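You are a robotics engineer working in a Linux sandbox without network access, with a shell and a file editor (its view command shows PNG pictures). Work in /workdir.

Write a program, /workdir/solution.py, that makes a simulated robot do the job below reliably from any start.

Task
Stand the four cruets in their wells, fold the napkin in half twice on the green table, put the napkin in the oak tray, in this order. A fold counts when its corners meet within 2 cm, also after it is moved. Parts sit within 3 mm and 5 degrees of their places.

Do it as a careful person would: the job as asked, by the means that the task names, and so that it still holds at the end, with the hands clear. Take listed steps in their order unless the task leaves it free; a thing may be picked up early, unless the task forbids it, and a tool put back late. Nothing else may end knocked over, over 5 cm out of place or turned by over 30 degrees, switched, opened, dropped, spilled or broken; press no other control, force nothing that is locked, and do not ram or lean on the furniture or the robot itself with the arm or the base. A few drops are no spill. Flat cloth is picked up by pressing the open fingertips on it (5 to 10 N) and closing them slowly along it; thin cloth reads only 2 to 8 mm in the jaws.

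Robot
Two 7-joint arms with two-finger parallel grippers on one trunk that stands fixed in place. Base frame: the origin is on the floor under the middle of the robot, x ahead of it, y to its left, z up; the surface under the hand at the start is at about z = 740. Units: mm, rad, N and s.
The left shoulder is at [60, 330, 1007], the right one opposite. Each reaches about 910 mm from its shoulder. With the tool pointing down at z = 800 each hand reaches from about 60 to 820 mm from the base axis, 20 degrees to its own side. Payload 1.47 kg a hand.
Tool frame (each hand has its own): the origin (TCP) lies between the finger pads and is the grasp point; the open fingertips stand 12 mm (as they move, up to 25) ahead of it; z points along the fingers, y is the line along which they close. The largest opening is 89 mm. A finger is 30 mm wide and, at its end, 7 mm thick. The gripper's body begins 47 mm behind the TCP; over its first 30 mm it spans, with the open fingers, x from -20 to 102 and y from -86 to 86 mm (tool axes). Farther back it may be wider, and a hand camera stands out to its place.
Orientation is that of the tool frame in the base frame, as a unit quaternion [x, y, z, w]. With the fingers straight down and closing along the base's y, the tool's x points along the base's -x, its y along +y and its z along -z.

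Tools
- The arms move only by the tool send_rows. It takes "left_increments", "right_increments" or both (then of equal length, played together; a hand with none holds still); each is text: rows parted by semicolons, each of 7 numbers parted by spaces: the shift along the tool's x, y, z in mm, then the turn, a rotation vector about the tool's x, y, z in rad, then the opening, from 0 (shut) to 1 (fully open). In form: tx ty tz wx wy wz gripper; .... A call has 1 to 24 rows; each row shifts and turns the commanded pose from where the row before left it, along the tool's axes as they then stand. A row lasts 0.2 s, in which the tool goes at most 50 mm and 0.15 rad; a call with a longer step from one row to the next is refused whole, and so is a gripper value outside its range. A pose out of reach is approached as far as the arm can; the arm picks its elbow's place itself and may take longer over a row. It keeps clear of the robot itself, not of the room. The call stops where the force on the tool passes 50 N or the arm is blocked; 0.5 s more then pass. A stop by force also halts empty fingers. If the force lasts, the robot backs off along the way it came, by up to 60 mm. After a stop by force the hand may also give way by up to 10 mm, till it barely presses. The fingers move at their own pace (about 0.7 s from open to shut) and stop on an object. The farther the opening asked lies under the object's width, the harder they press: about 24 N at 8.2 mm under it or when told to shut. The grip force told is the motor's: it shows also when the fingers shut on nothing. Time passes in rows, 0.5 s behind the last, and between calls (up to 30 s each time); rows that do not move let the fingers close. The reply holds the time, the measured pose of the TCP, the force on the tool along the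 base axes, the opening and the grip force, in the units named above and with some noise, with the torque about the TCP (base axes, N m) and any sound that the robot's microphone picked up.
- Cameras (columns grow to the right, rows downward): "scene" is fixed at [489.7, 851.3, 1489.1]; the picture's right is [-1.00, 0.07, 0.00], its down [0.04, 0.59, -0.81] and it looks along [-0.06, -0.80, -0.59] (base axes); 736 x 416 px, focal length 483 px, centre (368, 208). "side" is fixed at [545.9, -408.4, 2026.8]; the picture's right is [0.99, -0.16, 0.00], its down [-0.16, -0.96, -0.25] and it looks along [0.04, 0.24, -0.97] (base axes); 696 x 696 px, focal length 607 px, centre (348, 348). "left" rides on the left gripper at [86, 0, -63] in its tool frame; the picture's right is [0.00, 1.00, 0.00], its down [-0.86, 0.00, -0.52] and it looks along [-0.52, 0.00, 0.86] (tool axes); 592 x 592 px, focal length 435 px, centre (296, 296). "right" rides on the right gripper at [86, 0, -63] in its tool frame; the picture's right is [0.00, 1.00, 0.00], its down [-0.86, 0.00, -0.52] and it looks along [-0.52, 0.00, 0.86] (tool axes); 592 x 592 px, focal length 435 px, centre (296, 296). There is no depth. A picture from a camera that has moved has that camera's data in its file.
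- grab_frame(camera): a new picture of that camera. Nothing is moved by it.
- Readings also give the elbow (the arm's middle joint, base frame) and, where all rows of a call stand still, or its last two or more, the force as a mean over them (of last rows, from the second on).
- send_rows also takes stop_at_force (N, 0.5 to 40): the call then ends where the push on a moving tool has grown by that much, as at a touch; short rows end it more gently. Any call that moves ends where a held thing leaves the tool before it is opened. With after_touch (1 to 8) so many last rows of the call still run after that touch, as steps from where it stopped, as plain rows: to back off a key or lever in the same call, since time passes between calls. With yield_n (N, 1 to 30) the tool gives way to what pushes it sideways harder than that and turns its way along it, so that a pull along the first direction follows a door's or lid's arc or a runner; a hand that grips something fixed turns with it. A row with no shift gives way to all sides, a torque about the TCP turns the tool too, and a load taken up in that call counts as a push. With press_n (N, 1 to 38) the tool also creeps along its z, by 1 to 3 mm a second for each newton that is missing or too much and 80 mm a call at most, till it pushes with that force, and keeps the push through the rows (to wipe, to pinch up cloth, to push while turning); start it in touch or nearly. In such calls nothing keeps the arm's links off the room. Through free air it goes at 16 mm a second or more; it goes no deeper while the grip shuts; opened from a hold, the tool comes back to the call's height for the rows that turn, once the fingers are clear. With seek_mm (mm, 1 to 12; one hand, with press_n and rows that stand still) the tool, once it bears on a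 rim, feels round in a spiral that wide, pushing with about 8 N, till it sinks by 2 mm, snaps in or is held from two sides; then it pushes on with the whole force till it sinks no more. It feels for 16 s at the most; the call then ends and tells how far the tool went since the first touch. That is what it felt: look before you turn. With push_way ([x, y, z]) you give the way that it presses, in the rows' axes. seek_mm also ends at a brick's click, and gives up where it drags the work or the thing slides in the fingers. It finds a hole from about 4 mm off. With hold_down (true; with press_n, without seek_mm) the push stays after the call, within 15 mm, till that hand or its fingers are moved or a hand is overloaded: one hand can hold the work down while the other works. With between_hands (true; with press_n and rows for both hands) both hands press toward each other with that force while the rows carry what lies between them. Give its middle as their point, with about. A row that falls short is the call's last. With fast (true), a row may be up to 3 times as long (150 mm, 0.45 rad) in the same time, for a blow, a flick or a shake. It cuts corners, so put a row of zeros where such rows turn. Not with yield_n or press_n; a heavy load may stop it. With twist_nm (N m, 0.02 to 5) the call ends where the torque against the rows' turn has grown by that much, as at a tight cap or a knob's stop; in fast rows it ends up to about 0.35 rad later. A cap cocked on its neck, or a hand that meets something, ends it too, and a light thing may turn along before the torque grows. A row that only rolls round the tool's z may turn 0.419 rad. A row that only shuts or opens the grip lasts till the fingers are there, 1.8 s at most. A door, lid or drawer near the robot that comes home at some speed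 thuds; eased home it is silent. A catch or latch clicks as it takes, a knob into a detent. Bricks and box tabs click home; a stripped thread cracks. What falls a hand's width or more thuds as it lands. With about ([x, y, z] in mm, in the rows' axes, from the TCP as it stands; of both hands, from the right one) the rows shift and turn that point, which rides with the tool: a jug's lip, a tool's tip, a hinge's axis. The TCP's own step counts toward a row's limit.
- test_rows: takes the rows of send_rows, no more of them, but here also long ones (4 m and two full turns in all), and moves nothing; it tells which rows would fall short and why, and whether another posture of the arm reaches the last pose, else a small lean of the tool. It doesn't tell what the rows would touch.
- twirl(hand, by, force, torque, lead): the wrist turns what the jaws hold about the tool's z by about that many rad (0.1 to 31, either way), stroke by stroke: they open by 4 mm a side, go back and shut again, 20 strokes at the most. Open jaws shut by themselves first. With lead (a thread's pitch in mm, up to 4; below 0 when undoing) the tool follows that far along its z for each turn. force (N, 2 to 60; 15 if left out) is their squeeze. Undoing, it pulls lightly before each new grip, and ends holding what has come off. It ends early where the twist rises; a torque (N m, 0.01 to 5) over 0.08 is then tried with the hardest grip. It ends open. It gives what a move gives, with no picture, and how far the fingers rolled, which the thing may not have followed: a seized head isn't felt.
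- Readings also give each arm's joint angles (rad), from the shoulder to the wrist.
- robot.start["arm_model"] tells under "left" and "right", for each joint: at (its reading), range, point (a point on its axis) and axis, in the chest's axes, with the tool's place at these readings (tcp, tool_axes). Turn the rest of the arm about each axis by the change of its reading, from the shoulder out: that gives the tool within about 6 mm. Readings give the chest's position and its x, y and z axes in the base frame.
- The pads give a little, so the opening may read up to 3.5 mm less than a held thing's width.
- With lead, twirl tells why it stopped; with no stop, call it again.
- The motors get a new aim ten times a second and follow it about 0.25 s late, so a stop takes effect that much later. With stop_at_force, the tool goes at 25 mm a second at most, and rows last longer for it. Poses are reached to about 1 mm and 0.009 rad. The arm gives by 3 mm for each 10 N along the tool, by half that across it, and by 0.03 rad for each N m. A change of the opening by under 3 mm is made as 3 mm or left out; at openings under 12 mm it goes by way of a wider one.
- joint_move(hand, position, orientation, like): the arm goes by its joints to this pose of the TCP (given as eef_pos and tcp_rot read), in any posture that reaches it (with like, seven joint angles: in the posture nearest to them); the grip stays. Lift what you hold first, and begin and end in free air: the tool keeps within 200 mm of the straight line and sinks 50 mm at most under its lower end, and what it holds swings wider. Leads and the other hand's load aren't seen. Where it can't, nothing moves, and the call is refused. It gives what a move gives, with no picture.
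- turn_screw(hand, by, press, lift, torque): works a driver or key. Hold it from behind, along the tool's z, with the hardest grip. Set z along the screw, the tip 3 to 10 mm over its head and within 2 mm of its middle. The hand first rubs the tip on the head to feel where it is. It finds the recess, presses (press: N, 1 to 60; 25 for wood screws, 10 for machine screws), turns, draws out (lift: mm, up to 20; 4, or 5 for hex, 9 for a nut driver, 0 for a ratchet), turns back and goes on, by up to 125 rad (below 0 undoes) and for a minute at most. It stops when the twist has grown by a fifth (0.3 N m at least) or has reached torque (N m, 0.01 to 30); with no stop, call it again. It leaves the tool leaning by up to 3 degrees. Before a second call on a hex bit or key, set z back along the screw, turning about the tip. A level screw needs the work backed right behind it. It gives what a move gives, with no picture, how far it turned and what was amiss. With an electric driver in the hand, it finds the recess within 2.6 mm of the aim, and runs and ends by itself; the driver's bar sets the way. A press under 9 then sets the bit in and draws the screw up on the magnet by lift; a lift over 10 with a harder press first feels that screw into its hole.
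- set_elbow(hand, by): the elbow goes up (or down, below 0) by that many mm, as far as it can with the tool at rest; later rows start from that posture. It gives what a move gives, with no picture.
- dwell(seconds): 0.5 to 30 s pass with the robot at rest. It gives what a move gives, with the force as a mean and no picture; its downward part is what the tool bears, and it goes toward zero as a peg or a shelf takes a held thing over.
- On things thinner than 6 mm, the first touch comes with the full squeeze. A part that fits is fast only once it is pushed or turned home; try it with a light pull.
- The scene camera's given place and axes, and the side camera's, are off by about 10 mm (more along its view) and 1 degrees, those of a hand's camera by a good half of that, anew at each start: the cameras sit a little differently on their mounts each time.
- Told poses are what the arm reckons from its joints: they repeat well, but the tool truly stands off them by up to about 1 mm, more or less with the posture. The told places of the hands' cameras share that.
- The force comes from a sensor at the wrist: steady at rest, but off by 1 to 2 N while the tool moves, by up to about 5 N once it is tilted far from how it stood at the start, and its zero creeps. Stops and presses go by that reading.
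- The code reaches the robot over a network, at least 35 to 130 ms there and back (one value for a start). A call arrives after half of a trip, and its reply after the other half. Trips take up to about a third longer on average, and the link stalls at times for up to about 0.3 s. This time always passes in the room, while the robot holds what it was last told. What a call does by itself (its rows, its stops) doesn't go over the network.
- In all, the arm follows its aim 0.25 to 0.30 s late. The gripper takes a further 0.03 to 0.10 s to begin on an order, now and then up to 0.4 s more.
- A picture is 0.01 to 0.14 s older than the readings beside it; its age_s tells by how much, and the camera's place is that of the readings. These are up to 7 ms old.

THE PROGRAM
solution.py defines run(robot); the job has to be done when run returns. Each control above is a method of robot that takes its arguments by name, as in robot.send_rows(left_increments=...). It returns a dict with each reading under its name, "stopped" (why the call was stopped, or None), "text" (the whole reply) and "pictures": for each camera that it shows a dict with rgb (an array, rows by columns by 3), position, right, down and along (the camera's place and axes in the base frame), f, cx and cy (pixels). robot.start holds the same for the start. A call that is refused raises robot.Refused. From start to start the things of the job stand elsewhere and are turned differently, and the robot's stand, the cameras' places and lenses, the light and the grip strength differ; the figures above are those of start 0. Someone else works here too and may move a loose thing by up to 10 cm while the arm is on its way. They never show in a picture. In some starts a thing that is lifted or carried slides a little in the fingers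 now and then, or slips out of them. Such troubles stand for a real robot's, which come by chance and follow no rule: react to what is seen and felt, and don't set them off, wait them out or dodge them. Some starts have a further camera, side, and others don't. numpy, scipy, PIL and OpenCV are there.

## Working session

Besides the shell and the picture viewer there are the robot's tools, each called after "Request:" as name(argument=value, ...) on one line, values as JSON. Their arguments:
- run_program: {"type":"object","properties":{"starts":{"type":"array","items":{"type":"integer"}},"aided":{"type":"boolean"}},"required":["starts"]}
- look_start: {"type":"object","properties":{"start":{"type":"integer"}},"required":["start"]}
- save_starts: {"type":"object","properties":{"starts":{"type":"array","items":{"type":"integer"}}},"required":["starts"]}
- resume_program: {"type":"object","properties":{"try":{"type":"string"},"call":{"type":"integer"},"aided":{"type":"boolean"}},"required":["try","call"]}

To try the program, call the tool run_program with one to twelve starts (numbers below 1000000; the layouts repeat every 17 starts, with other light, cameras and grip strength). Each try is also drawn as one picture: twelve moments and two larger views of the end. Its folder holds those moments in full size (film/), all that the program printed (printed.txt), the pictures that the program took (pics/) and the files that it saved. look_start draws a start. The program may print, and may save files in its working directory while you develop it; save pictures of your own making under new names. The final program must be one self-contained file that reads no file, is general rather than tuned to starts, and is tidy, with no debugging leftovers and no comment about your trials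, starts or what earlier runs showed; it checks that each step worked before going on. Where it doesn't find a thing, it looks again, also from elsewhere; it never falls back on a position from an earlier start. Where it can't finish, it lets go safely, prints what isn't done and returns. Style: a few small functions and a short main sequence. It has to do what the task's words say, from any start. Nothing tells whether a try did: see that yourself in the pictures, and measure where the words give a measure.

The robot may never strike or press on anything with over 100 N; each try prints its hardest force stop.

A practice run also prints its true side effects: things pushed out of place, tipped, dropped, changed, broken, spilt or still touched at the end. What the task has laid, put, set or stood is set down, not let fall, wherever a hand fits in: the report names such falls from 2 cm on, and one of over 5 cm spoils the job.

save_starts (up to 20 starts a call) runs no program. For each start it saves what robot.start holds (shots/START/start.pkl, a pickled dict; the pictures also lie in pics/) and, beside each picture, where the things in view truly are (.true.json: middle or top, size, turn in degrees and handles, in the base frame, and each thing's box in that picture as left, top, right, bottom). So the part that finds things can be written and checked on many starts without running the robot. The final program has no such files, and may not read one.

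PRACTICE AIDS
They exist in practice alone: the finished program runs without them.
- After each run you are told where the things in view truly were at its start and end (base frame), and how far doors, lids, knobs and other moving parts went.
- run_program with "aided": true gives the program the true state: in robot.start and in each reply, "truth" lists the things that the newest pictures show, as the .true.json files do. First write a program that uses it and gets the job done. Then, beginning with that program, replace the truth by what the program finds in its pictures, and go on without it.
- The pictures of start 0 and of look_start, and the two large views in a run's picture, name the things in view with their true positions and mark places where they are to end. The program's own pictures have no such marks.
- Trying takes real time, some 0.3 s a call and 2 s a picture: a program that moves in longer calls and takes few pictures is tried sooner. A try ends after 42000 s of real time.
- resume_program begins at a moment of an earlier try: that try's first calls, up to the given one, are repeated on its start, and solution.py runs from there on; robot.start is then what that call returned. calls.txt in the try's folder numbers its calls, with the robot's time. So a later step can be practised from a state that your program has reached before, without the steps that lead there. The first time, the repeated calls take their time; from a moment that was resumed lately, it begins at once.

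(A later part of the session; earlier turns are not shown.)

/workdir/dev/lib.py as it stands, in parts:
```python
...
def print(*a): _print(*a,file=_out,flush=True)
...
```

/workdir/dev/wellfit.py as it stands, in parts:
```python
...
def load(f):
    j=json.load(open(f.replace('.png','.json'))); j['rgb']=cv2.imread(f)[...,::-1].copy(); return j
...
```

View /workdir/v/c.png

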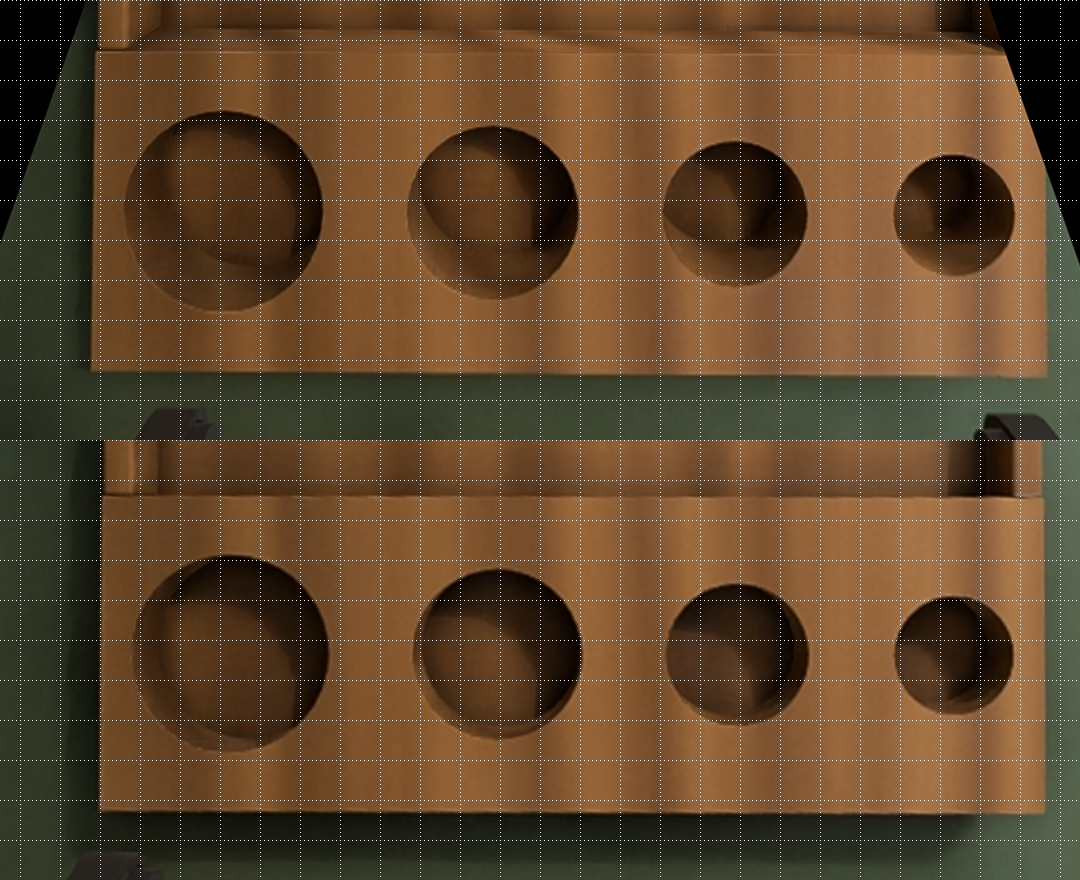

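```bash
cd /workdir; ls; ls dev tools runs | head -80; cat dev/lib.py
```

```text
__pycache__
dev
pics
runs
shots
solution.py
start0
tools
v
dev:
clear.py
e1.py
e2.py
e3.py
e4.py
e5.py
e6.py
e7.py
e8.py
kin.py
lib.py
wellfit.py

runs:
002_start0
003_start0
004_start0
005_start0
005_start1
005_start14
006_start0
006_start1
006_start11
006_start14
007_start0
007_start102
007_start119
007_start136
007_start153
007_start17
007_start170
007_start187
007_start34
007_start51
007_start68
007_start85
008_start348
008_start366
008_start388
008_start393
008_start416
008_start434
008_start456
008_start461
008_start484
008_start502
008_start524
008_start529
009_start688
009_start706
009_start728
009_start733
009_start756
009_start774
009_start796
009_start801
009_start824
009_start842
009_start864
009_start869
010_start1028
010_start1046
010_start1068
010_start1073
010_start1096
010_start1114
010_start1136
010_start1141
010_start1164
010_start1182
010_start1204
010_start1209
011_start1368
011_start1386
011_start1408
011_start1413
011_start1436
011_start1454
011_start1476
import numpy as np, time, pickle, cv2
from scipy.spatial.transform import Rotation as Rot
_out=open('log.txt','w')
_print=print
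def print(*a): _print(*a,file=_out,flush=True)
np.set_printoptions(precision=1,suppress=True,linewidth=200)
TABLE=740.0; GAP=88.9
def down(yaw=0.0, lean=0.0, toward=0.0):
    """fingers down, turned by yaw; fingertips leaning by lean towards the heading toward"""
    t=np.radians(toward); ax=np.array([np.sin(t),-np.cos(t),0])
    return Rot.from_rotvec(ax*np.radians(lean))*Rot.from_euler('z',yaw,degrees=True)*Rot.from_quat([0,1,0,0])
def tip(gap): return 12+np.sqrt(55**2-(35.465-(GAP-gap)/2)**2)-42.04
def unit(deg): return np.array([np.cos(np.radians(deg)),np.sin(np.radians(deg)),0])
UP=np.array([0,0,1.0])
class Bot:
    def __init__(s,robot):
        s.robot=robot; s.r=dict(robot.start); s.g={h:min(1,s.r[h+'_finger_gap']/GAP) for h in('left','right')}; s.n=0; s.t0=time.time()
        for h in s.g:
            if s.r[h+'_grasp_force']>5: s.g[h]=0
        s.truth=s.r.get('truth')
    def pose(s,h): return np.array(s.r[h+'_eef_pos'],float), Rot.from_quat(s.r[h+'_tcp_rot'])
    def took(s,r):
        s.r.update(r); s.n+=1
        ex=[l for l in r['text'].split('\n') if not l.startswith(('left_','right_','chest','time_s','head pan')) and 'joints allow' not in l and 'stops so far' not in l]
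        if ex: print('  #',s.n,r.get('time_s'),ex)
        return r.get('stopped')
    def play(s,paths,**kw):
        """paths: hand -> list of (p,R,g)"""
        n=len(next(iter(paths.values())))
        prev={h:s.pose(h) for h in paths}
        for i in range(0,n,24):
            args={}
            for h,path in paths.items():
                p0,R0=prev[h]; rows=[]
                for p,R,g in path[i:i+24]:
                    rows.append(' '.join('%.4f'%v for v in [*R0.inv().apply(p-p0),*(R0.inv()*R).as_rotvec(),g])); p0,R0=p,R; s.g[h]=g
                prev[h]=(p0,R0); args[h+'_increments']=';'.join(rows)
            st=s.took(s.robot.send_rows(**args,**kw))
            if st: return st
    def go(s,goals,step=40,turn=0.13,**kw):
        """goals: hand -> (p,R,g) ; None keeps"""
        G={}; n=1
        for h,(p,R,g) in goals.items():
            p0,R0=s.pose(h); p=p0 if p is None else np.array(p,float); R=R0 if R is None else R; g=s.g[h] if g is None else g/GAP
            G[h]=(p0,R0,p,(R*R0.inv()).as_rotvec(),g)
            n=int(max(n,np.ceil(np.linalg.norm(p-p0)/step),np.ceil((R*R0.inv()).magnitude()/turn)))
        return s.play({h:[(p0+(p-p0)*k/n,Rot.from_rotvec(rv*k/n)*R0,g) for k in range(1,n+1)] for h,(p0,R0,p,rv,g) in G.items()},**kw)
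    def grip(s,hands,gaps,**kw):
        return s.play({h:[(*s.pose(h),g/GAP) for g in gaps] for h in hands},**kw)
    def jm(s,h,p,R,like):
        return s.took(s.robot.joint_move(hand=h,position=[float(v) for v in p],orientation=[float(v) for v in R.as_quat()],like=[float(v) for v in like]))
    def snap(s,*cams):
        out=[]
        for c in cams:
            r=s.robot.grab_frame(camera=c); s.n+=1; s.truth=r.get('truth'); out.append(r['pictures'][c])
        return out
    def thing(s,name): return [t for t in s.truth if t['name']==name and 'centre' in t][0]
    def nap(s,tag=''):
        t=s.thing('napkin'); c=np.array(t['own_corners']); print('NAP',tag,'call',s.n,'t',s.r['time_s'],'real',round(time.time()-s.t0),c.astype(int).tolist(),'top',t['top_z'],'open',t.get('lies_open'),{k:v for k,v in t.items() if k not in('name','centre','corners','top_z','own_corners','lies_open','box')})
        return c
    def say(s,tag,*hands):
        for h in hands: print(tag,h,'call',s.n,'t',s.r['time_s'],s.r[h+'_eef_pos'],'F',s.r[h+'_force'],'gap',s.r[h+'_finger_gap'],s.r[h+'_grasp_force'],'elb',[int(x) for x in s.r[h+'_elbow']],'q',[round(x,1) for x in s.r[h+'_joint angles']])
def posture(b,h,p,yaw,inward=0.9):
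    sg=1 if h=='right' else -1
    az=sg*np.arctan2(p[1]+sg*330,p[0]-60)
    like=[az+inward,0.45,-inward,1.9,0.3,1.2,np.clip(az-np.pi-sg*np.radians(yaw),-3,3)]
    return b.jm(h,p,down(yaw),like)
def pinch(b,spots,op,force=6,steps=6):
    """spots: hand -> (point of inner pad on table, outward dir, R). inner finger stays"""
    def at(h,g,dz=0):
        p,o,R=spots[h]; q=p+o*g/2; q[2]=p[2]+tip(g)+dz; return q
    ops=op if isinstance(op,dict) else {h:op for h in spots}
    b.go({h:(at(h,ops[h],60),spots[h][2],ops[h]) for h in spots})
    b.go({h:(at(h,ops[h],3),spots[h][2],ops[h]) for h in spots},step=25)
    b.play({h:[(*b.pose(h),ops[h]/GAP)]*2 for h in spots},press_n=force); b.say('pressed',*spots)
    paths={}
    for h in spots:
        p0,R0=b.pose(h); gs=list(np.linspace(ops[h],0,steps+1)[1:])
        paths[h]=[(p0+at(h,g)-at(h,ops[h]),R0,g/GAP) for g in gs]; paths[h].append(paths[h][-1])
    b.play(paths,press_n=force); b.say('closed',*spots)
def axes(FR,FL,NL,NR):
    u=(FR+FL-NL-NR); u[2]=0; u/=np.linalg.norm(u); v=np.cross(UP,u); return u,v,np.degrees(np.arctan2(u[1],u[0]))
def flat(p,z=TABLE): return np.array([p[0],p[1],z],float)
def startno():
    import os
    return int(os.getcwd().split('start')[-1].split('_')[0])
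def variant(robot,table):
    k=robot.start['left_eef_pos']
    return table[min(table,key=lambda s:np.linalg.norm(np.array(KEY[s])-k))]
KEY= {0: [424.5, 184.6, 1060.1], 1: [486.9, 620.5, 1013.5], 2: [370.5, 277.6, 1073.3], 3: [343.3, 613.0, 1025.8], 4: [346.4, 181.6, 1116.2], 5: [365.0, 142.6, 1086.6], 6: [442.6, 298.4, 988.1], 7: [428.2, 175.2, 1012.8], 8: [458.5, 272.8, 1011.7], 9: [451.8, 311.0, 987.8], 10: [375.3, 111.0, 1068.7], 11: [471.7, 251.0, 984.7], 12: [412.5, 210.6, 1027.3], 13: [419.8, 194.7, 1017.1], 14: [484.6, 234.8, 1009.9], 15: [433.1, 163.5, 992.4], 16: [459.2, 308.2, 989.9]}
def pinch2(b,spots,op,force=6,steps=10,keep=0.0,deep=0):
    """spots: hand -> (centre on the table, R, shift of the centre while closing)"""
    def at(h,g,dz=0):
        p,R,sh=spots[h]; return p+sh*(1-g/op)+UP*(tip(g)+dz)
    b.go({h:(at(h,op,50),spots[h][1],op) for h in spots})
    b.go({h:(at(h,op,3),spots[h][1],op) for h in spots},step=25)
    b.play({h:[(*b.pose(h),op/GAP)]*2 for h in spots},press_n=force); b.say('pressed',*spots)
    paths={}
    for h in spots:
        p0,R0=b.pose(h); gs=list(np.linspace(op,0,steps+1)[1:])
        paths[h]=[(p0+at(h,g)-at(h,op)+R0.apply([0.15*(-1)**i,0,0]),R0,g/GAP) for i,g in enumerate(gs+[0])]
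    b.play(paths,press_n=force); b.say('closed',*spots)
def laypath(end,head,yaw,hang,lean,lean0=0,endz=10,n=14):
    """fingertip path ending over `end`, moving along heading head"""
    d=unit(head); out=[]
    for t in np.linspace(0,1,n+1):
        z=np.interp(t,[0,0.25,0.9,1],[hang+10,hang-18,endz+4,endz]); x=np.interp(t,[0,0.25,0.9,1],[0,50,hang+25,hang+40])-(hang+40)
        R=down(yaw,lean0+(lean-lean0)*t,head+180)
        out.append((end+d*x+UP*z-R.apply([0,0,25]),R,0))
    return out
def spread(c):
    return 'pairs R %.0f L %.0f all %.0f'%(np.linalg.norm(c[0]-c[3]),np.linalg.norm(c[1]-c[2]),max(np.linalg.norm(p-q) for p in c for q in c))
```

```bash
cd /workdir; cat dev/e8.py; cat dev/kin.py; cat dev/clear.py
```

```text
def laypath2(end,head,yaw,lean,hang=156,endz=10,n=12):
    d=unit(head); out=[]
    for t in np.linspace(0,1,n+1):
        z=np.interp(t,[0,0.4,0.92,1],[hang+6,hang-16,endz+5,endz]); x=np.interp(t,[0,0.4,0.92,1],[-235,-135,-14,0])
        R=down(yaw,lean*max(0,t-0.3)/0.7,head+180)
        out.append((end+d*x+UP*z-R.apply([0,0,25]),R,0))
    return out
def lay(b,ends,head,Y,lean):
    paths={h:laypath2(ends[h],head,Y[h],lean) for h in ends}
    b.go({h:(paths[h][0][0]+UP*14,paths[h][0][1],None) for h in ends},step=30); b.say('start',*ends)
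    b.play(paths); b.say('laid',*ends)
    b.go({h:(b.pose(h)[0]+UP*3,None,24) for h in ends})
    if lean<15: b.go({h:(b.pose(h)[0]+unit(head)*30+UP*3,None,None) for h in ends},step=10)
    b.go({h:(b.pose(h)[0]+UP*60+unit(head)*35,None,None) for h in ends},step=30)
def run(robot):
    k=startno()//17-80
    V=dict(w2=134,steps=[1,3,9][k%3],force=[14,19][k//3%2],op2=[50,55][k//6%2],back=5,lean2=15,d3=30,out3=20,lean1=25)
    print(V)
    b=Bot(robot); FR,FL,NL,NR=b.nap('start'); u,v,a=axes(FR,FL,NL,NR); tray=[np.array(t['top'])+[36,0,0] for t in b.truth if t['name']=='oak tray' and 'top' in t][0]
    posture(b,'right',[480,-150,950],-90,0); posture(b,'left',[480,200,950],90,0.0)
    Y={'left':90,'right':-90}
    P={'left':flat((FL+NL)/2-v*24),'right':flat((FR+NR)/2+v*24)}
    pinch2(b,{h:(P[h],down(a+Y[h]),0*UP) for h in P},46); b.nap('pinched')
    w=np.linalg.norm(P['left']-P['right'])+4
    b.go({h:(b.pose(h)[0]+UP*176,None,None) for h in P},step=30)
    end=np.array([570,10,TABLE])
    lay(b,{h:end+unit(Y[h])*w/2 for h in P},0,Y,V['lean1'])
    b.go({'left':([480,330,950],down(90),None),'right':([400,10,980],down(0),None)})
    b.snap('right'); c=b.nap('fold1'); print('RES1',spread(c))
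    if max(np.linalg.norm(c[0]-c[3]),np.linalg.norm(c[1]-c[2]))>30: return
    Rr,Ll=(c[0]+c[3])/2,(c[1]+c[2])/2; v=flat(Ll-Rr,0); v/=np.linalg.norm(v); u=np.cross(v,UP); a=np.degrees(np.arctan2(u[1],u[0]))
    p=flat((Rr+Ll)/2+u*83)+UP*2
    P={'left':p+u*V['w2']/2,'right':p-u*V['w2']/2}; Y={'left':180,'right':0}
    b.jm('left',P['left']+[30,200,190],down(a+180),[-0.6,1.0,1.5,1.7,-1.05,1.5,0.9])
    b.jm('right',P['right']+UP*130,down(a),[0.1,0.2,0.7,2.05,-0.15,0.93,-2.25])
    b.go({'left':(P['left']+UP*130,None,None)})
    op=V['op2']; F=V['force']
    for i in range(6):
        b.go({h:(P[h]+UP*(tip(op)+14),down(a+Y[h]),op) for h in P},step=30); b.go({h:(P[h]+UP*(tip(op)+1),down(a+Y[h]),op) for h in P})
        if i: b.snap('right'); c=b.nap('flat')
        b.play({h:[(*b.pose(h),op/GAP)]*3 for h in P},press_n=F); t0=b.r['time_s']
        b.play({h:[(*b.pose(h),g/GAP) for g in np.linspace(op,0,V['steps']+1)[1:]] for h in P},press_n=F); t1=b.r['time_s']; g1=[b.r[h+'_finger_gap'] for h in P]
        firm(b,P,5); b.snap('right'); c2=b.nap('pinched2'); d=(c2-c)
        print('TRY dt %.0f'%(t1-t0),'gap',g1,[b.r[h+'_finger_gap'] for h in P],'dy',(d@v).round().astype(int)*[1,-1,-1,1],'dx',(d@u).round().astype(int),'top',b.thing('napkin')['top_z'],'before %.0f %.0f'%(np.linalg.norm(c[0]-c[1]),np.linalg.norm(c[2]-c[3])))
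        if i>=2 and min(b.r[h+'_finger_gap'] for h in P)>2.5 or i==3: break
        b.play({h:[(*b.pose(h),g/GAP) for g in (op/3,op*2/3,op)] for h in P},press_n=min(F,12))
    b.go({h:(b.pose(h)[0]+UP*176,None,None) for h in P},step=30); b.say('up',*P); b.snap('right'); b.nap('up2')
    end=np.array([p[0],-30,TABLE])
    lay(b,{h:end+unit(Y[h]+180)*(V['w2']+2)/2 for h in P},-90,Y,V['lean2'])
    b.go({'left':([560,330,950],down(180),None),'right':([400,-60,950],down(0),None)})
    b.jm('right',[p[0]+10,50,930],down(-180),[1.5,0.73,-1.12,1.54,0.67,1.3,0.3])
    pic=b.snap('right')[0]; c=b.nap('fold2'); print('RES2',spread(c))
    if max(np.linalg.norm(p-q) for p in c for q in c)>40: return
    pts=blue_points(pic,746); mid=c[:,0].mean()+83
    crease=np.percentile(pts[abs(pts[:,0]-mid)<20,1],0.3)+(c[:,1].max()-np.percentile(pts[pts[:,0]<mid-50,1],99.7))
    print('crease',crease,'len',c[:,1].mean()-crease)
    op=V['d3']+V['out3']; h='right'
    pinch2(b,{h:(np.array([mid,crease+V['d3']-op/2,TABLE+4]),down(-180),unit(90)*op/2)},op,force=12); firm(b,[h],V['back']); b.snap('right'); b.nap('pinched3')
    p0=b.pose(h)[0]; gx=tray[0]-36; rim=tray[1]+120
    for q in ([p0[0],p0[1]-10,790],[gx,min(p0[1]-30,rim+70),830],[gx,rim-60,830],[gx,tray[1]-62,790]): b.go({h:(q,None,None)},step=20); b.say('drag',h)
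    b.snap('right'); b.nap('laid3')
    b.go({h:(b.pose(h)[0]+unit(-90)*10,None,30)},step=5)
    b.go({h:(b.pose(h)[0]+unit(-90)*15+UP*40,None,None)},step=10)
    b.go({h:([gx+20,tray[1],930],None,GAP)},step=30)
    b.say('drag',h); b.snap('right'); c=b.nap('tray'); print('RES3',spread(c),c.mean(0)-[gx,tray[1],0])
def blue_points(pic,z):
    im=pic['rgb'].astype(float); m=(im[...,2]>im[...,1]*1.08)&(im[...,2]>im[...,0]*1.25)&(im[...,2]>60)
    n,lab,st,_=cv2.connectedComponentsWithStats(m.astype(np.uint8)); m=lab==1+np.argmax(st[1:,4])
    vv,uu=np.nonzero(m); d=np.outer((uu-pic['cx'])/pic['f'],pic['right'])+np.outer((vv-pic['cy'])/pic['f'],pic['down'])+pic['along']
    return pic['position']+d*((z-pic['position'][2])/d[:,2])[:,None]

def firm(b,hands,back):
    for i in range(4):
        weak=[h for h in hands if b.r[h+'_grasp_force']<15]
        if not weak: return
        b.play({h:[(*b.pose(h),g/GAP) for g in (b.r[h+'_finger_gap']+back,0,0)] for h in weak}); b.say('firm',*weak)
import numpy as np, pickle
from scipy.spatial.transform import Rotation as Rot
d=pickle.load(open('/workdir/shots/0/start.pkl','rb'))
M=d['arm_model']; CH=np.array(d['chest position'])
def fk(h,q):
    m=M[h]; R=np.eye(3); t=np.zeros(3); pts=[];axs=[]
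    for i in range(7):
        p=np.array(m['point'][i]); a=np.array(m['axis'][i]); a=a/np.linalg.norm(a)
        pts.append(R@p+t+CH); axs.append(R@a)
        Ri=Rot.from_rotvec(a*(q[i]-m['at'][i])).as_matrix()
        t=t+R@(p-Ri@p); R=R@Ri
    return R@np.array(m['tcp'])+t+CH, R@np.array(m['tool_axes']).T, np.array(pts), np.array(axs)
def jac(h,q):
    p,R,pts,axs=fk(h,q)
    return np.vstack([np.cross(axs,p-pts).T/1000,axs.T])
def track(h,q,p1,R1,n=40,w=1.0):
    q=np.array(q,float); p0,R0,_,_=fk(h,q); rv=Rot.from_matrix(R1@R0.T).as_rotvec()
    for k in range(1,n+1):
        pt=p0+(p1-p0)*k/n; Rt=Rot.from_rotvec(rv*k/n).as_matrix()@R0
        for _ in range(3):
            p,R,_,_=fk(h,q); e=np.r_[(pt-p)/1000,Rot.from_matrix(Rt@R.T).as_rotvec()]
            J=jac(h,q); q+=J.T@np.linalg.solve(J@J.T+1e-5*np.eye(6),e)
    return q
def down(yaw=0.0, pitch=0.0):
    return (Rot.from_euler('z',yaw,degrees=True)*Rot.from_euler('y',pitch,degrees=True)*Rot.from_quat([0,1,0,0])).as_matrix()
if __name__=='__main__':
    np.set_printoptions(precision=3,suppress=True)
    q=M['right']['at']
    q=track('right',q,np.array([560,-429.8,946.6]),down()); print(q,fk('right',q)[2][3]); print('real 1.751, -0.59, -1.712, 1.88, -0.62, 1.237, -2.902')
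    q=track('right',q,np.array([611.7, -430.5, 861.3]),down()); print(q,fk('right',q)[2][3]); print('real 2.042, -0.794, -1.974, 1.759, -0.799, 1.152, -2.822')
    for h in M:
        p,R,pts,axs=fk(h,np.zeros(7)); print(h,p,R); print(np.c_[pts,axs])
import numpy as np
from scipy.spatial.transform import Rotation as Rot
from kin import fk,track,M
from scipy.optimize import least_squares
np.set_printoptions(precision=2,suppress=True,linewidth=200)
def down(yaw=0.0, lean=0.0, toward=0.0):
    t=np.radians(toward); ax=np.array([np.sin(t),-np.cos(t),0])
    return (Rot.from_rotvec(ax*np.radians(lean))*Rot.from_euler('z',yaw,degrees=True)*Rot.from_quat([0,1,0,0])).as_matrix()
def unit(d): return np.array([np.cos(np.radians(d)),np.sin(np.radians(d)),0])
def seg(a,b,r,name,n=6): return [(a+(b-a)*t,r,name) for t in np.linspace(0,1,n)]
def spheres(h,q):
    p,R,P,A=fk(h,q); out=1 if h=='left' else -1
    x,y,z=R.T; S=[]
    S+=seg(P[1],P[3],58,'upper'); S+=seg(P[3]-A[3]*out*10,P[3]+A[3]*out*70,52,'elbow',3)
    fa=A[4]*(1 if h=='right' else -1)
    S+=seg(P[5]-fa*300,P[5]-fa*150,48,'fore1'); S+=seg(P[5]-fa*150,P[5]+A[5]*out*60,42,'fore2'); S+=seg(P[5],P[5]+A[5]*out*60,42,'wrist',3)
    S+=seg(p-z*270,p-z*80,43,'hand',8); S+=seg(P[5],p-z*247,42,'l6',3)
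    S+=seg(p-z*80-x*40,p-z*115-x*40,22,'box',3); S+=seg(p-z*63+x*86-y*10,p-z*63+x*86+y*10,20,'cam',2)
    return S
def gap(ql,qr):
    L,R=spheres('left',ql),spheres('right',qr)
    a=np.array([s[0] for s in L]); b=np.array([s[0] for s in R])
    D=np.linalg.norm(a[:,None]-b,axis=2)-np.array([s[1] for s in L])[:,None]-np.array([s[1] for s in R])
    mask=np.array([[s[2] in('box',) and t[2] in ('box',) for t in R] for s in L]); D[mask]=999
    i,j=np.unravel_index(D.argmin(),D.shape); return D[i,j],L[i][2],R[j][2]
def ik(h,p,R,swing):
    """swing: elbow's offset outward from the vertical plane shoulder-tool"""
    sg=1 if h=='right' else -1; sh=np.array([60,-330*sg,1007.]); d=p-sh; d[2]=0; d/=np.linalg.norm(d); n=np.array([d[1],-d[0],0])*sg
    az=sg*np.arctan2(d[1],d[0]); yaw=np.degrees(np.arctan2(-R[1,0],-R[0,0]))
    j7=(az-np.pi-sg*np.radians(yaw)+np.pi)%(2*np.pi)-np.pi
    q0=np.array([az+0.3-swing/300,0.5,-0.3,1.8,0,1.0,j7])
    def f(q):
        pp,RR,P,A=fk(h,q)
        return np.r_[pp-p,300*Rot.from_matrix(R@RR.T).as_rotvec(),0.05*((P[3]-sh)@n-swing),0.1*(q-q0)]
    s=least_squares(f,q0); return s.x,np.linalg.norm(s.fun[:6])
def sim(far,al,c,w,swl,swr,lean=25,apart=0,yend=None,yawn=None):
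    near='right' if far=='left' else 'left'; u=unit(al); d=unit(al-90)
    Y={far:al+180,near:al if yawn is None else al+yawn}; S={far:1,near:-1}
    def pose(h,cen,z,ln):
        R=Rot.from_rotvec(np.cross([0,0,1],u)*np.radians(apart*S[h])).as_matrix()@down(Y[h],ln,al+90)
        return np.array([*cen[:2],740+z])+u*S[h]*w/2-R[:,2]*25,R
    q={}
    for h in Y: q[h],e=ik(h,*pose(h,c,0,0),swl if h=='left' else swr)
    end=np.array([c[0],c[1],0])+d*yend
    W=[(c,0,0),(c,175,0),(end-d*220,170,0),(end-d*120,130,lean*.4),(end-d*50,60,lean*.7),(end,10,lean)]
    txt=[]
    for cen,z,ln in W:
        err=0
        for h in Y:
            p,R=pose(h,cen,z,ln); q[h]=track(h,q[h],p,R,n=10); err=max(err,np.linalg.norm(fk(h,q[h])[0]-p))
        g=gap(q['left'],q['right'])
        txt.append('%4.0f %s/%s j7 %.0f %.0f j6 %.1f %.1f j4 %.1f %.1f ey %.0f%s'%(*g,np.degrees(q['left'][6]),np.degrees(q['right'][6]),q['left'][5],q['right'][5],q['left'][3],q['right'][3],fk('right',q['right'])[2][3][1],' ERR' if err>2 else ''))
    print(far,'far al',al,'c',c,'w',w,'sw',swl,swr,'apart',apart,'yend',yend); print('   '+'\n   '.join(txt))
if __name__=='__main__':
    c=np.array([470,0.,0])
    sim('left',5,c,140,0,0,yend=40)
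    sim('left',5,c,140,150,0,yend=40)
    sim('left',15,c,140,100,0,yend=40)
    sim('left',25,c,140,50,0,yend=40)
    sim('right',-10,c,140,0,0,yend=40)
    sim('right',-25,c,140,0,0,yend=40)
    sim('right',-25,c,140,0,80,yend=40)
```

```bash
cd /workdir; cat tools/lay.py tools/spots.py dev/wellfit.py; cat tools/mont.py tools/crop.py tools/nth.sh tools/res.sh; ls shots/0 shots/0/pics; cat shots/0/pics/*scene.true.json | head -120
```

```text
import json,pickle,sys,glob,numpy as np
def things(s):
    th={}
    for f in glob.glob(f'/workdir/shots/{s}/pics/*.true.json'):
        for t in json.load(open(f))['things']:
            th[t['name']+('T' if 'top' in t else '')]=t
    return th
if __name__=='__main__':
  for s in range(17):
    d=pickle.load(open(f'shots/{s}/start.pkl','rb')); th=things(s)
    g=lambda n:[int(round(x)) for x in th[n]['centre'][:2]] if n in th else None
    print(s,'side' in d['pictures'],'tray',g('oak tray'),'nap',g('napkin'),[[int(x) for x in c[:2]] for c in th['napkin']['own_corners']],'S',g('salt shaker'),'P',g('pepper shaker'),'V',g('vinegar cruet'),'O',g('oil cruet'),'L',[int(x) for x in d['left_eef_pos']],'R',[int(x) for x in d['right_eef_pos']])
import sys; sys.path.insert(0,'/workdir/tools')
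from lay import things
import numpy as np, cv2
N=['salt shaker','pepper shaker','vinegar cruet','oil cruet']
for s in range(17):
    th=things(s); tray=np.array(th['oak trayT']['top'][:2])+[36,0]; poly=np.array(th['napkin']['own_corners'],np.float32)[:,:2].copy()
    C=[np.array(th[n]['centre'][:2]) for n in N]; out=[]
    for i in range(4):
        dR=np.linalg.norm(C[i]-[60,-330]); dL=np.linalg.norm(C[i]-[60,330])
        if dR<690: out.append('direct'); continue
        best=None
        for x in range(200,760,10):
            for y in range(-200,400,10):
                p=np.array([x,y],float)
                if np.linalg.norm(p-[60,-330])>690 or not 280<np.linalg.norm(p-[60,330])<690 or x<tray[0]-205+35 or y>tray[1]+778-35 or y<tray[1]+120+50: continue
                if cv2.pointPolygonTest(poly,(float(x),float(y)),True)>-28: continue
                if any(np.linalg.norm(p-c)<80 for c in C[i+1:]): continue
                d=np.linalg.norm(p-C[i])
                if best is None or d<best[0]: best=(d,x,y)
        out.append(f'L{dL:.0f}->{best[1:]}' if best else f'L{dL:.0f} NONE')
    print(s,tray,out)
import json,cv2,numpy as np,glob
from scipy.optimize import least_squares
def load(f):
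    j=json.load(open(f.replace('.png','.json'))); j['rgb']=cv2.imread(f)[...,::-1].copy(); return j
if __name__=='__main__':
    j=load('/workdir/runs/003_start0/pics/004_right.png'); print({k:v for k,v in j.items() if k!='rgb'})
    out=[]
    for n in ('004','012'):
        j=load(f'/workdir/runs/003_start0/pics/{n}_right.png'); k=4
        X,Y=np.meshgrid(np.arange(580,690,1/k),np.arange(-565,-295,1/k),indexing='ij')
        P=np.stack([X,Y,X*0+764],-1)-j['position']; z=P@j['along']
        im=cv2.remap(j['rgb'],(j['cx']+j['f']*(P@j['right'])/z).astype('f4')-.5,(j['cy']+j['f']*(P@j['down'])/z).astype('f4')-.5,cv2.INTER_CUBIC)
        for x in range(580,690,10): im[(x-580)*k,::4]=255
        for y in range(-560,-295,10): im[::4,(y+565)*k]=255
        out.append(im)
    cv2.imwrite('/workdir/v/c.png',np.vstack(out)[...,::-1])
import sys,cv2,numpy as np
out=sys.argv[1]; cols=int(sys.argv[2]); w=int(sys.argv[3]); fs=sys.argv[4:]
ims=[]
for f in fs:
    im=cv2.imread(f)
    if im is None: continue
    im=cv2.resize(im,(w,int(im.shape[0]*w/im.shape[1])),interpolation=cv2.INTER_AREA if w<im.shape[1] else cv2.INTER_CUBIC)
    cv2.putText(im,f[-28:],(4,14),0,0.45,(0,255,255),1)
    ims.append(im)
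h=max(i.shape[0] for i in ims)
ims=[np.pad(i,((0,h-i.shape[0]),(0,0),(0,0))) for i in ims]
while len(ims)%cols: ims.append(np.zeros_like(ims[0]))
cv2.imwrite(out,np.vstack([np.hstack(ims[i:i+cols]) for i in range(0,len(ims),cols)]))
import sys,cv2,numpy as np
out=sys.argv[1]; cols=int(sys.argv[2]); x0,y0,x1,y1=map(int,sys.argv[3].split(',')); k=float(sys.argv[4]); fs=sys.argv[5:]
ims=[]
for f in fs:
    im=cv2.imread(f)[y0:y1,x0:x1]
    m=np.percentile(im,98); im=(255*np.clip(im/m,0,1)**0.8).astype(np.uint8)
    im=cv2.resize(im,None,fx=k,fy=k,interpolation=cv2.INTER_CUBIC)
    cv2.putText(im,f.replace('runs/','').replace('/pics','').replace('.png',''),(4,14),0,0.45,(0,255,255),1)
    ims.append(im)
while len(ims)%cols: ims.append(np.zeros_like(ims[0]))
cv2.imwrite(out,np.vstack([np.hstack(ims[i:i+cols]) for i in range(0,len(ims),cols)]))
#!/bin/bash
# nth.sh cam n dirs...
c=$1; n=$2; shift 2
for d in "$@"; do ls $d/pics/*_$c.png | sed -n "$((n+1))p"; done
#!/bin/bash
for d in $(ls -d runs/$1_* | sort -t t -k3 -n); do echo "== ${d#*start} $(head -1 $d/log.txt | tr -d "'{}:," | cut -c1-${2:-45})"; grep -E "TRY" $d/log.txt | cut -c4-150; grep -E "RES[23]|  #" $d/log.txt | cut -c1-120 | tr '\n' ';'; echo; done
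shots/0:
pics
start.pkl

shots/0/pics:
000_left.json
000_left.png
000_left.true.json
000_right.json
000_right.png
000_right.true.json
000_scene.json
000_scene.png
000_scene.true.json
000_side.json
000_side.png
000_side.true.json
{"time_s": 0.0, "things": [{"name": "salt shaker", "centre": [670.0, 241.0, 771.0], "size": [28.0, 28.0, 62.0], "yaw": 95.0, "tilt": 0, "foot_top_z": [740.0, 802.0], "box": [235, 315, 254, 347]}, {"name": "pepper shaker", "centre": [401.0, 217.0, 773.0], "size": [34.0, 34.0, 66.0], "yaw": 11.0, "tilt": 0, "foot_top_z": [740.0, 806.0], "box": [378, 297, 397, 331]}, {"name": "vinegar cruet", "centre": [487.0, 240.0, 785.0], "size": [41.0, 41.0, 91.0], "yaw": -128.0, "tilt": 0, "foot_top_z": [740.0, 831.0], "box": [332, 300, 354, 345]}, {"name": "oil cruet", "centre": [587.0, 194.0, 785.0], "size": [48.0, 48.0, 91.0], "yaw": 138.0, "tilt": 0, "foot_top_z": [740.0, 831.0], "box": [278, 285, 304, 329]}, {"name": "napkin", "centre": [531.0, -85.0, 741.0], "corners": [[339.0, 54.0, 741.0], [387.0, -273.0, 741.0], [723.0, -226.0, 741.0], [671.0, 106.0, 741.0]], "top_z": 752.0, "own_corners": [[723.0, -226.0, 741.0], [671.0, 106.0, 741.0], [339.0, 54.0, 741.0], [387.0, -273.0, 741.0]], "lies_open": 1.0, "box": [251, 188, 407, 290]}, {"name": "green table", "top": [695.0, -133.0, 740.0], "size": [963.0, 780.0], "yaw": 90.0}, {"name": "oak tray", "top": [474.0, -430.0, 748.0], "size": [222.0, 230.0], "yaw": 90.0}, {"name": "oak tray", "centre": [510.0, -430.0, 752.0], "size": [240.0, 320.0, 24.0], "yaw": -90.0, "tilt": 0, "foot_top_z": [740.0, 764.0], "box": [272, 135, 378, 183]}]}
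```

View /workdir/start0/pics/000_scene.png

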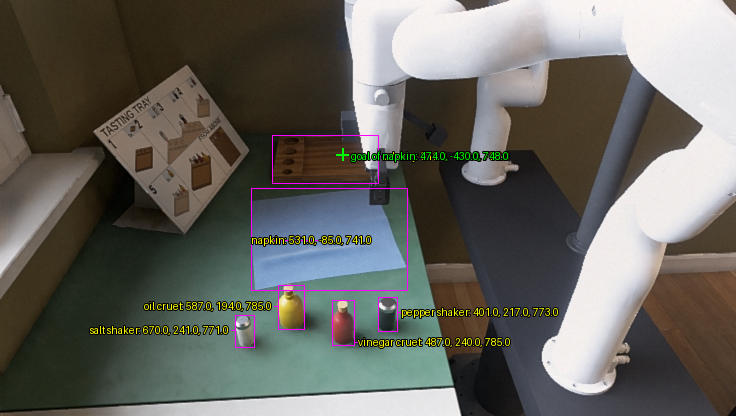

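View /workdir/start0/pics/000_side.png

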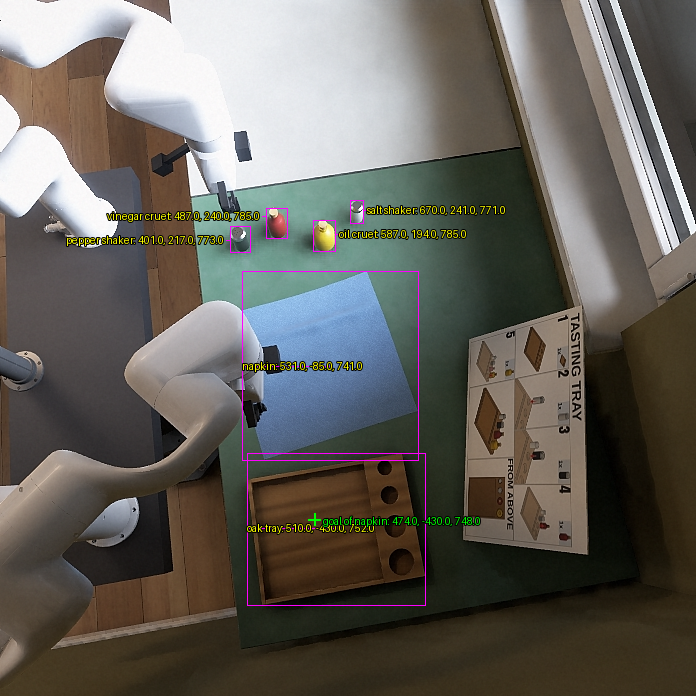

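```bash
cd /workdir; python tools/lay.py; python - <<'E'
import pickle
d=pickle.load(open('shots/0/start.pkl','rb'))
print(d.keys()); print(d['arm_model']); print({k:(v if k!='rgb' else v.shape) for k,v in d['pictures']['right'].items()}); print(d['text'][:1500])
E
```

```text
0 True tray [510, -430] nap [531, -85] [[723, -226], [671, 106], [339, 54], [387, -273]] S [670, 241] P [401, 217] V [487, 240] O [587, 194] L [424, 184, 1060] R [425, -182, 1077]
1 True tray [460, -480] nap [467, -134] [[650, -287], [619, 48], [284, 17], [312, -313]] S [371, 152] P [664, 115] V [674, 187] O [439, 161] L [486, 620, 1013] R [390, -248, 1088]
2 True tray [410, -280] nap [445, 82] [[636, -60], [586, 272], [254, 222], [300, -106]] S [296, 328] P [296, 390] V [480, 376] O [706, 302] L [370, 277, 1073] R [461, -26, 988]
3 True tray [510, -380] nap [494, -27] [[690, -162], [627, 168], [298, 106], [356, -219]] S [350, 285] P [638, 226] V [701, 211] O [471, 261] L [343, 613, 1025] R [433, -162, 998]
4 True tray [560, -330] nap [563, 6] [[766, -120], [689, 204], [362, 130], [434, -193]] S [575, 254] P [456, 369] V [428, 229] O [605, 356] L [346, 181, 1116] R [444, -129, 1049]
5 True tray [410, -380] nap [445, -18] [[636, -160], [586, 173], [254, 122], [300, -205]] S [573, 268] P [443, 366] V [382, 187] O [310, 232] L [365, 142, 1086] R [429, -171, 1016]
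6 True tray [410, -330] nap [408, 55] [[592, -96], [558, 238], [224, 204], [254, -125]] S [663, 227] P [487, 255] V [361, 366] O [251, 401] L [442, 298, 988] R [443, -134, 1039]
7 True tray None nap [595, -68] [[786, -210], [736, 123], [404, 72], [450, -255]] S [503, 254] P [486, 147] V [672, 227] O [411, 114] L [428, 175, 1012] R [365, -140, 1092]
8 True tray [410, -330] nap [428, 4] [[613, -146], [577, 188], [243, 152], [275, -177]] S [315, 330] P [484, 406] V [437, 273] O [549, 379] L [458, 272, 1011] R [448, -116, 1006]
9 True tray [460, -330] nap [447, 63] [[642, -74], [583, 257], [253, 198], [307, -129]] S [593, 268] P [343, 316] V [490, 387] O [766, 340] L [451, 311, 987] R [441, -140, 997]
10 True tray [410, -480] nap [410, -77] [[610, -204], [540, 114], [213, 50], [278, -273]] S [468, 98] P [372, 79] V [440, 207] O [516, 232] L [375, 111, 1068] R [405, -222, 1079]
11 True tray [510, -330] nap [518, 11] [[707, -134], [661, 199], [329, 154], [370, -175]] S [424, 228] P [724, 218] V [520, 232] O [714, 292] L [471, 251, 984] R [443, -133, 1004]
12 True tray [560, -380] nap [595, -18] [[786, -160], [736, 173], [404, 122], [450, -205]] S [403, 198] P [772, 210] V [435, 279] O [553, 280] L [412, 210, 1027] R [421, -190, 1074]
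13 True tray [410, -380] nap [417, -29] [[605, -175], [562, 158], [229, 115], [268, -213]] S [390, 163] P [387, 339] V [342, 250] O [699, 331] L [419, 194, 1017] R [439, -145, 1001]
14 True tray [510, -330] nap [521, 6] [[701, -150], [675, 186], [341, 160], [363, -170]] S [550, 281] P [653, 342] V [408, 330] O [737, 279] L [484, 234, 1009] R [454, -89, 1026]
15 True tray [410, -380] nap [419, -33] [[617, -167], [552, 164], [223, 98], [283, -227]] S [736, 235] P [496, 252] V [276, 271] O [433, 206] L [433, 163, 992] R [421, -191, 1078]
16 True tray [560, -330] nap [578, 68] [[768, -73], [723, 249], [390, 204], [432, -116]] S [389, 217] P [458, 300] V [601, 383] O [683, 265] L [459, 308, 989] R [453, -90, 1013]
dict_keys(['stopped', 'text', 'time_s', 'left_eef_pos', 'left_tcp_rot', 'left_force', 'left_torque', 'left_finger_gap', 'left_grasp_force', 'left_joint angles', 'left_elbow', 'right_eef_pos', 'right_tcp_rot', 'right_force', 'right_torque', 'right_finger_gap', 'right_grasp_force', 'right_joint angles', 'right_elbow', 'chest position', 'chest axes', 'pictures', 'arm_model'])
{'left': {'at': [0.67876, -0.30543, -0.25534, 2.07502, -0.07784, 1.36223, -2.69008], 'range': [[-3.05433, 3.05433], [-2.02458, 2.05949], [-3.05433, 3.05433], [-0.05236, 3.15905], [-3.05433, 3.05433], [-1.65806, 3.10669], [-3.05433, 3.05433]], 'point': [[60.0, 330.0, 0.0], [60.0, 330.0, 0.0], [-8.6, 385.3, 279.4], [37.5, 365.2, 294.7], [356.1, 217.6, 299.7], [356.1, 217.6, 299.7], [424.6, 184.5, 202.8]], 'axis': [[0.0, 0.0, -1.0], [0.6279, 0.7783, 0.0], [0.234, -0.1888, -0.9537], [0.42, 0.9043, -0.0759], [-0.8807, 0.4264, 0.2062], [0.4358, 0.9001, 0.0001], [-0.0008, 0.0003, 1.0]], 'slides': [False, False, False, False, False, False, False], 'tcp': [424.7, 184.4, 53.0], 'tool_axes': [[-1.0, -0.0006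, -0.0008], [-0.0006, 1.0, -0.0003], [0.0008, -0.0003, -1.0]]}, 'right': {'at': [1.44443, -0.47647, -0.832, 2.00573, -0.34802, 1.47568, -2.43543], 'range': [[-3.05433, 3.05433], [-2.02458, 2.05949], [-3.05433, 3.05433], [-0.05236, 3.15905], [-3.05433, 3.05433], [-1.65806, 3.10669], [-3.05433, 3.05433]], 'point': [[60.0, -330.0, 0.0], [60.0, -330.0, 0.0], [43.1, -463.3, 260.4], [85.5, -437.0, 276.6], [367.4, -231.6, 316.9], [367.4, -231.6, 316.9], [425.4, -182.3, 219.9]], 'axis': [[0.0, 0.0, 1.0], [-0.992, 0.126, 0.0], [-0.0578, -0.455, 0.8886], [-0.5853, 0.7365, 0.3391], [0.7579, 0.6456, -0.0942], [-0.6485, 0.7612, -0.0004], [0.0008, 0.0002, -1.0]], 'slides': [False, False, False, False, False, False, False], 'tcp': [425.5, -182.2, 70.1], 'tool_axes': [[-1.0, 0.0006, -0.0008], [0.0006, 1.0, 0.0002], [0.0008, 0.0002, -1.0]]}}
{'position': array([ 339.1, -182.4, 1140.2]), 'right': array([5.e-04, 1.e+00, 1.e-04]), 'down': array([ 8.556e-01, -4.000e-04,  5.176e-01]), 'along': array([ 5.176e-01, -2.000e-04, -8.556e-01]), 'f': 435.3, 'cx': 296.0, 'cy': 296.0, 'age_s': 0.119, 'rgb': (592, 592, 3)}
time_s: 0.0
left_eef_pos: [424.5, 184.6, 1060.1]
left_tcp_rot: [-0.001, 1.0, 0.0, 0.0]
left_force: [0.0, 0.0, 0.0]
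left_torque: [0.0, 0.0, 0.0]
left_finger_gap: 88.9
left_grasp_force: 0.2
left_joint angles: [0.679, -0.305, -0.255, 2.075, -0.079, 1.363, -2.69]
left_elbow: [37.0, 365.0, 1302.0]
right_eef_pos: [425.6, -182.2, 1077.1]
right_tcp_rot: [0.0, 1.0, 0.0, 0.0]
right_force: [0.0, 0.0, 0.0]
right_torque: [0.0, 0.0, 0.0]
right_finger_gap: 88.9
right_grasp_force: 0.1
right_joint angles: [1.445, -0.476, -0.833, 2.005, -0.347, 1.477, -2.435]
right_elbow: [86.1, -437.1, 1283.9]
chest position: [-0.1, -0.1, 1006.9]
chest axes: [[1.0, 0.0004, 0.0], [-0.0004, 1.0, 0.0], [0.0, 0.0, 1.0]]
```

```bash
cd /workdir; python tools/mont.py v/a.png 4 480 $(for s in 1 2 3 4 5 6 7 8 9 10 11 12 13 14 15 16; do echo shots/$s/pics/000_scene.png; done); ls runs/003_start0/pics | head -40
```

```text
000_left.json
000_left.png
000_right.json
000_right.png
000_scene.json
000_scene.png
000_side.json
000_side.png
002_right.json
002_right.png
004_right.json
004_right.png
007_right.json
007_right.png
009_right.json
009_right.png
012_right.json
012_right.png
014_right.json
014_right.png
017_right.json
017_right.png
```

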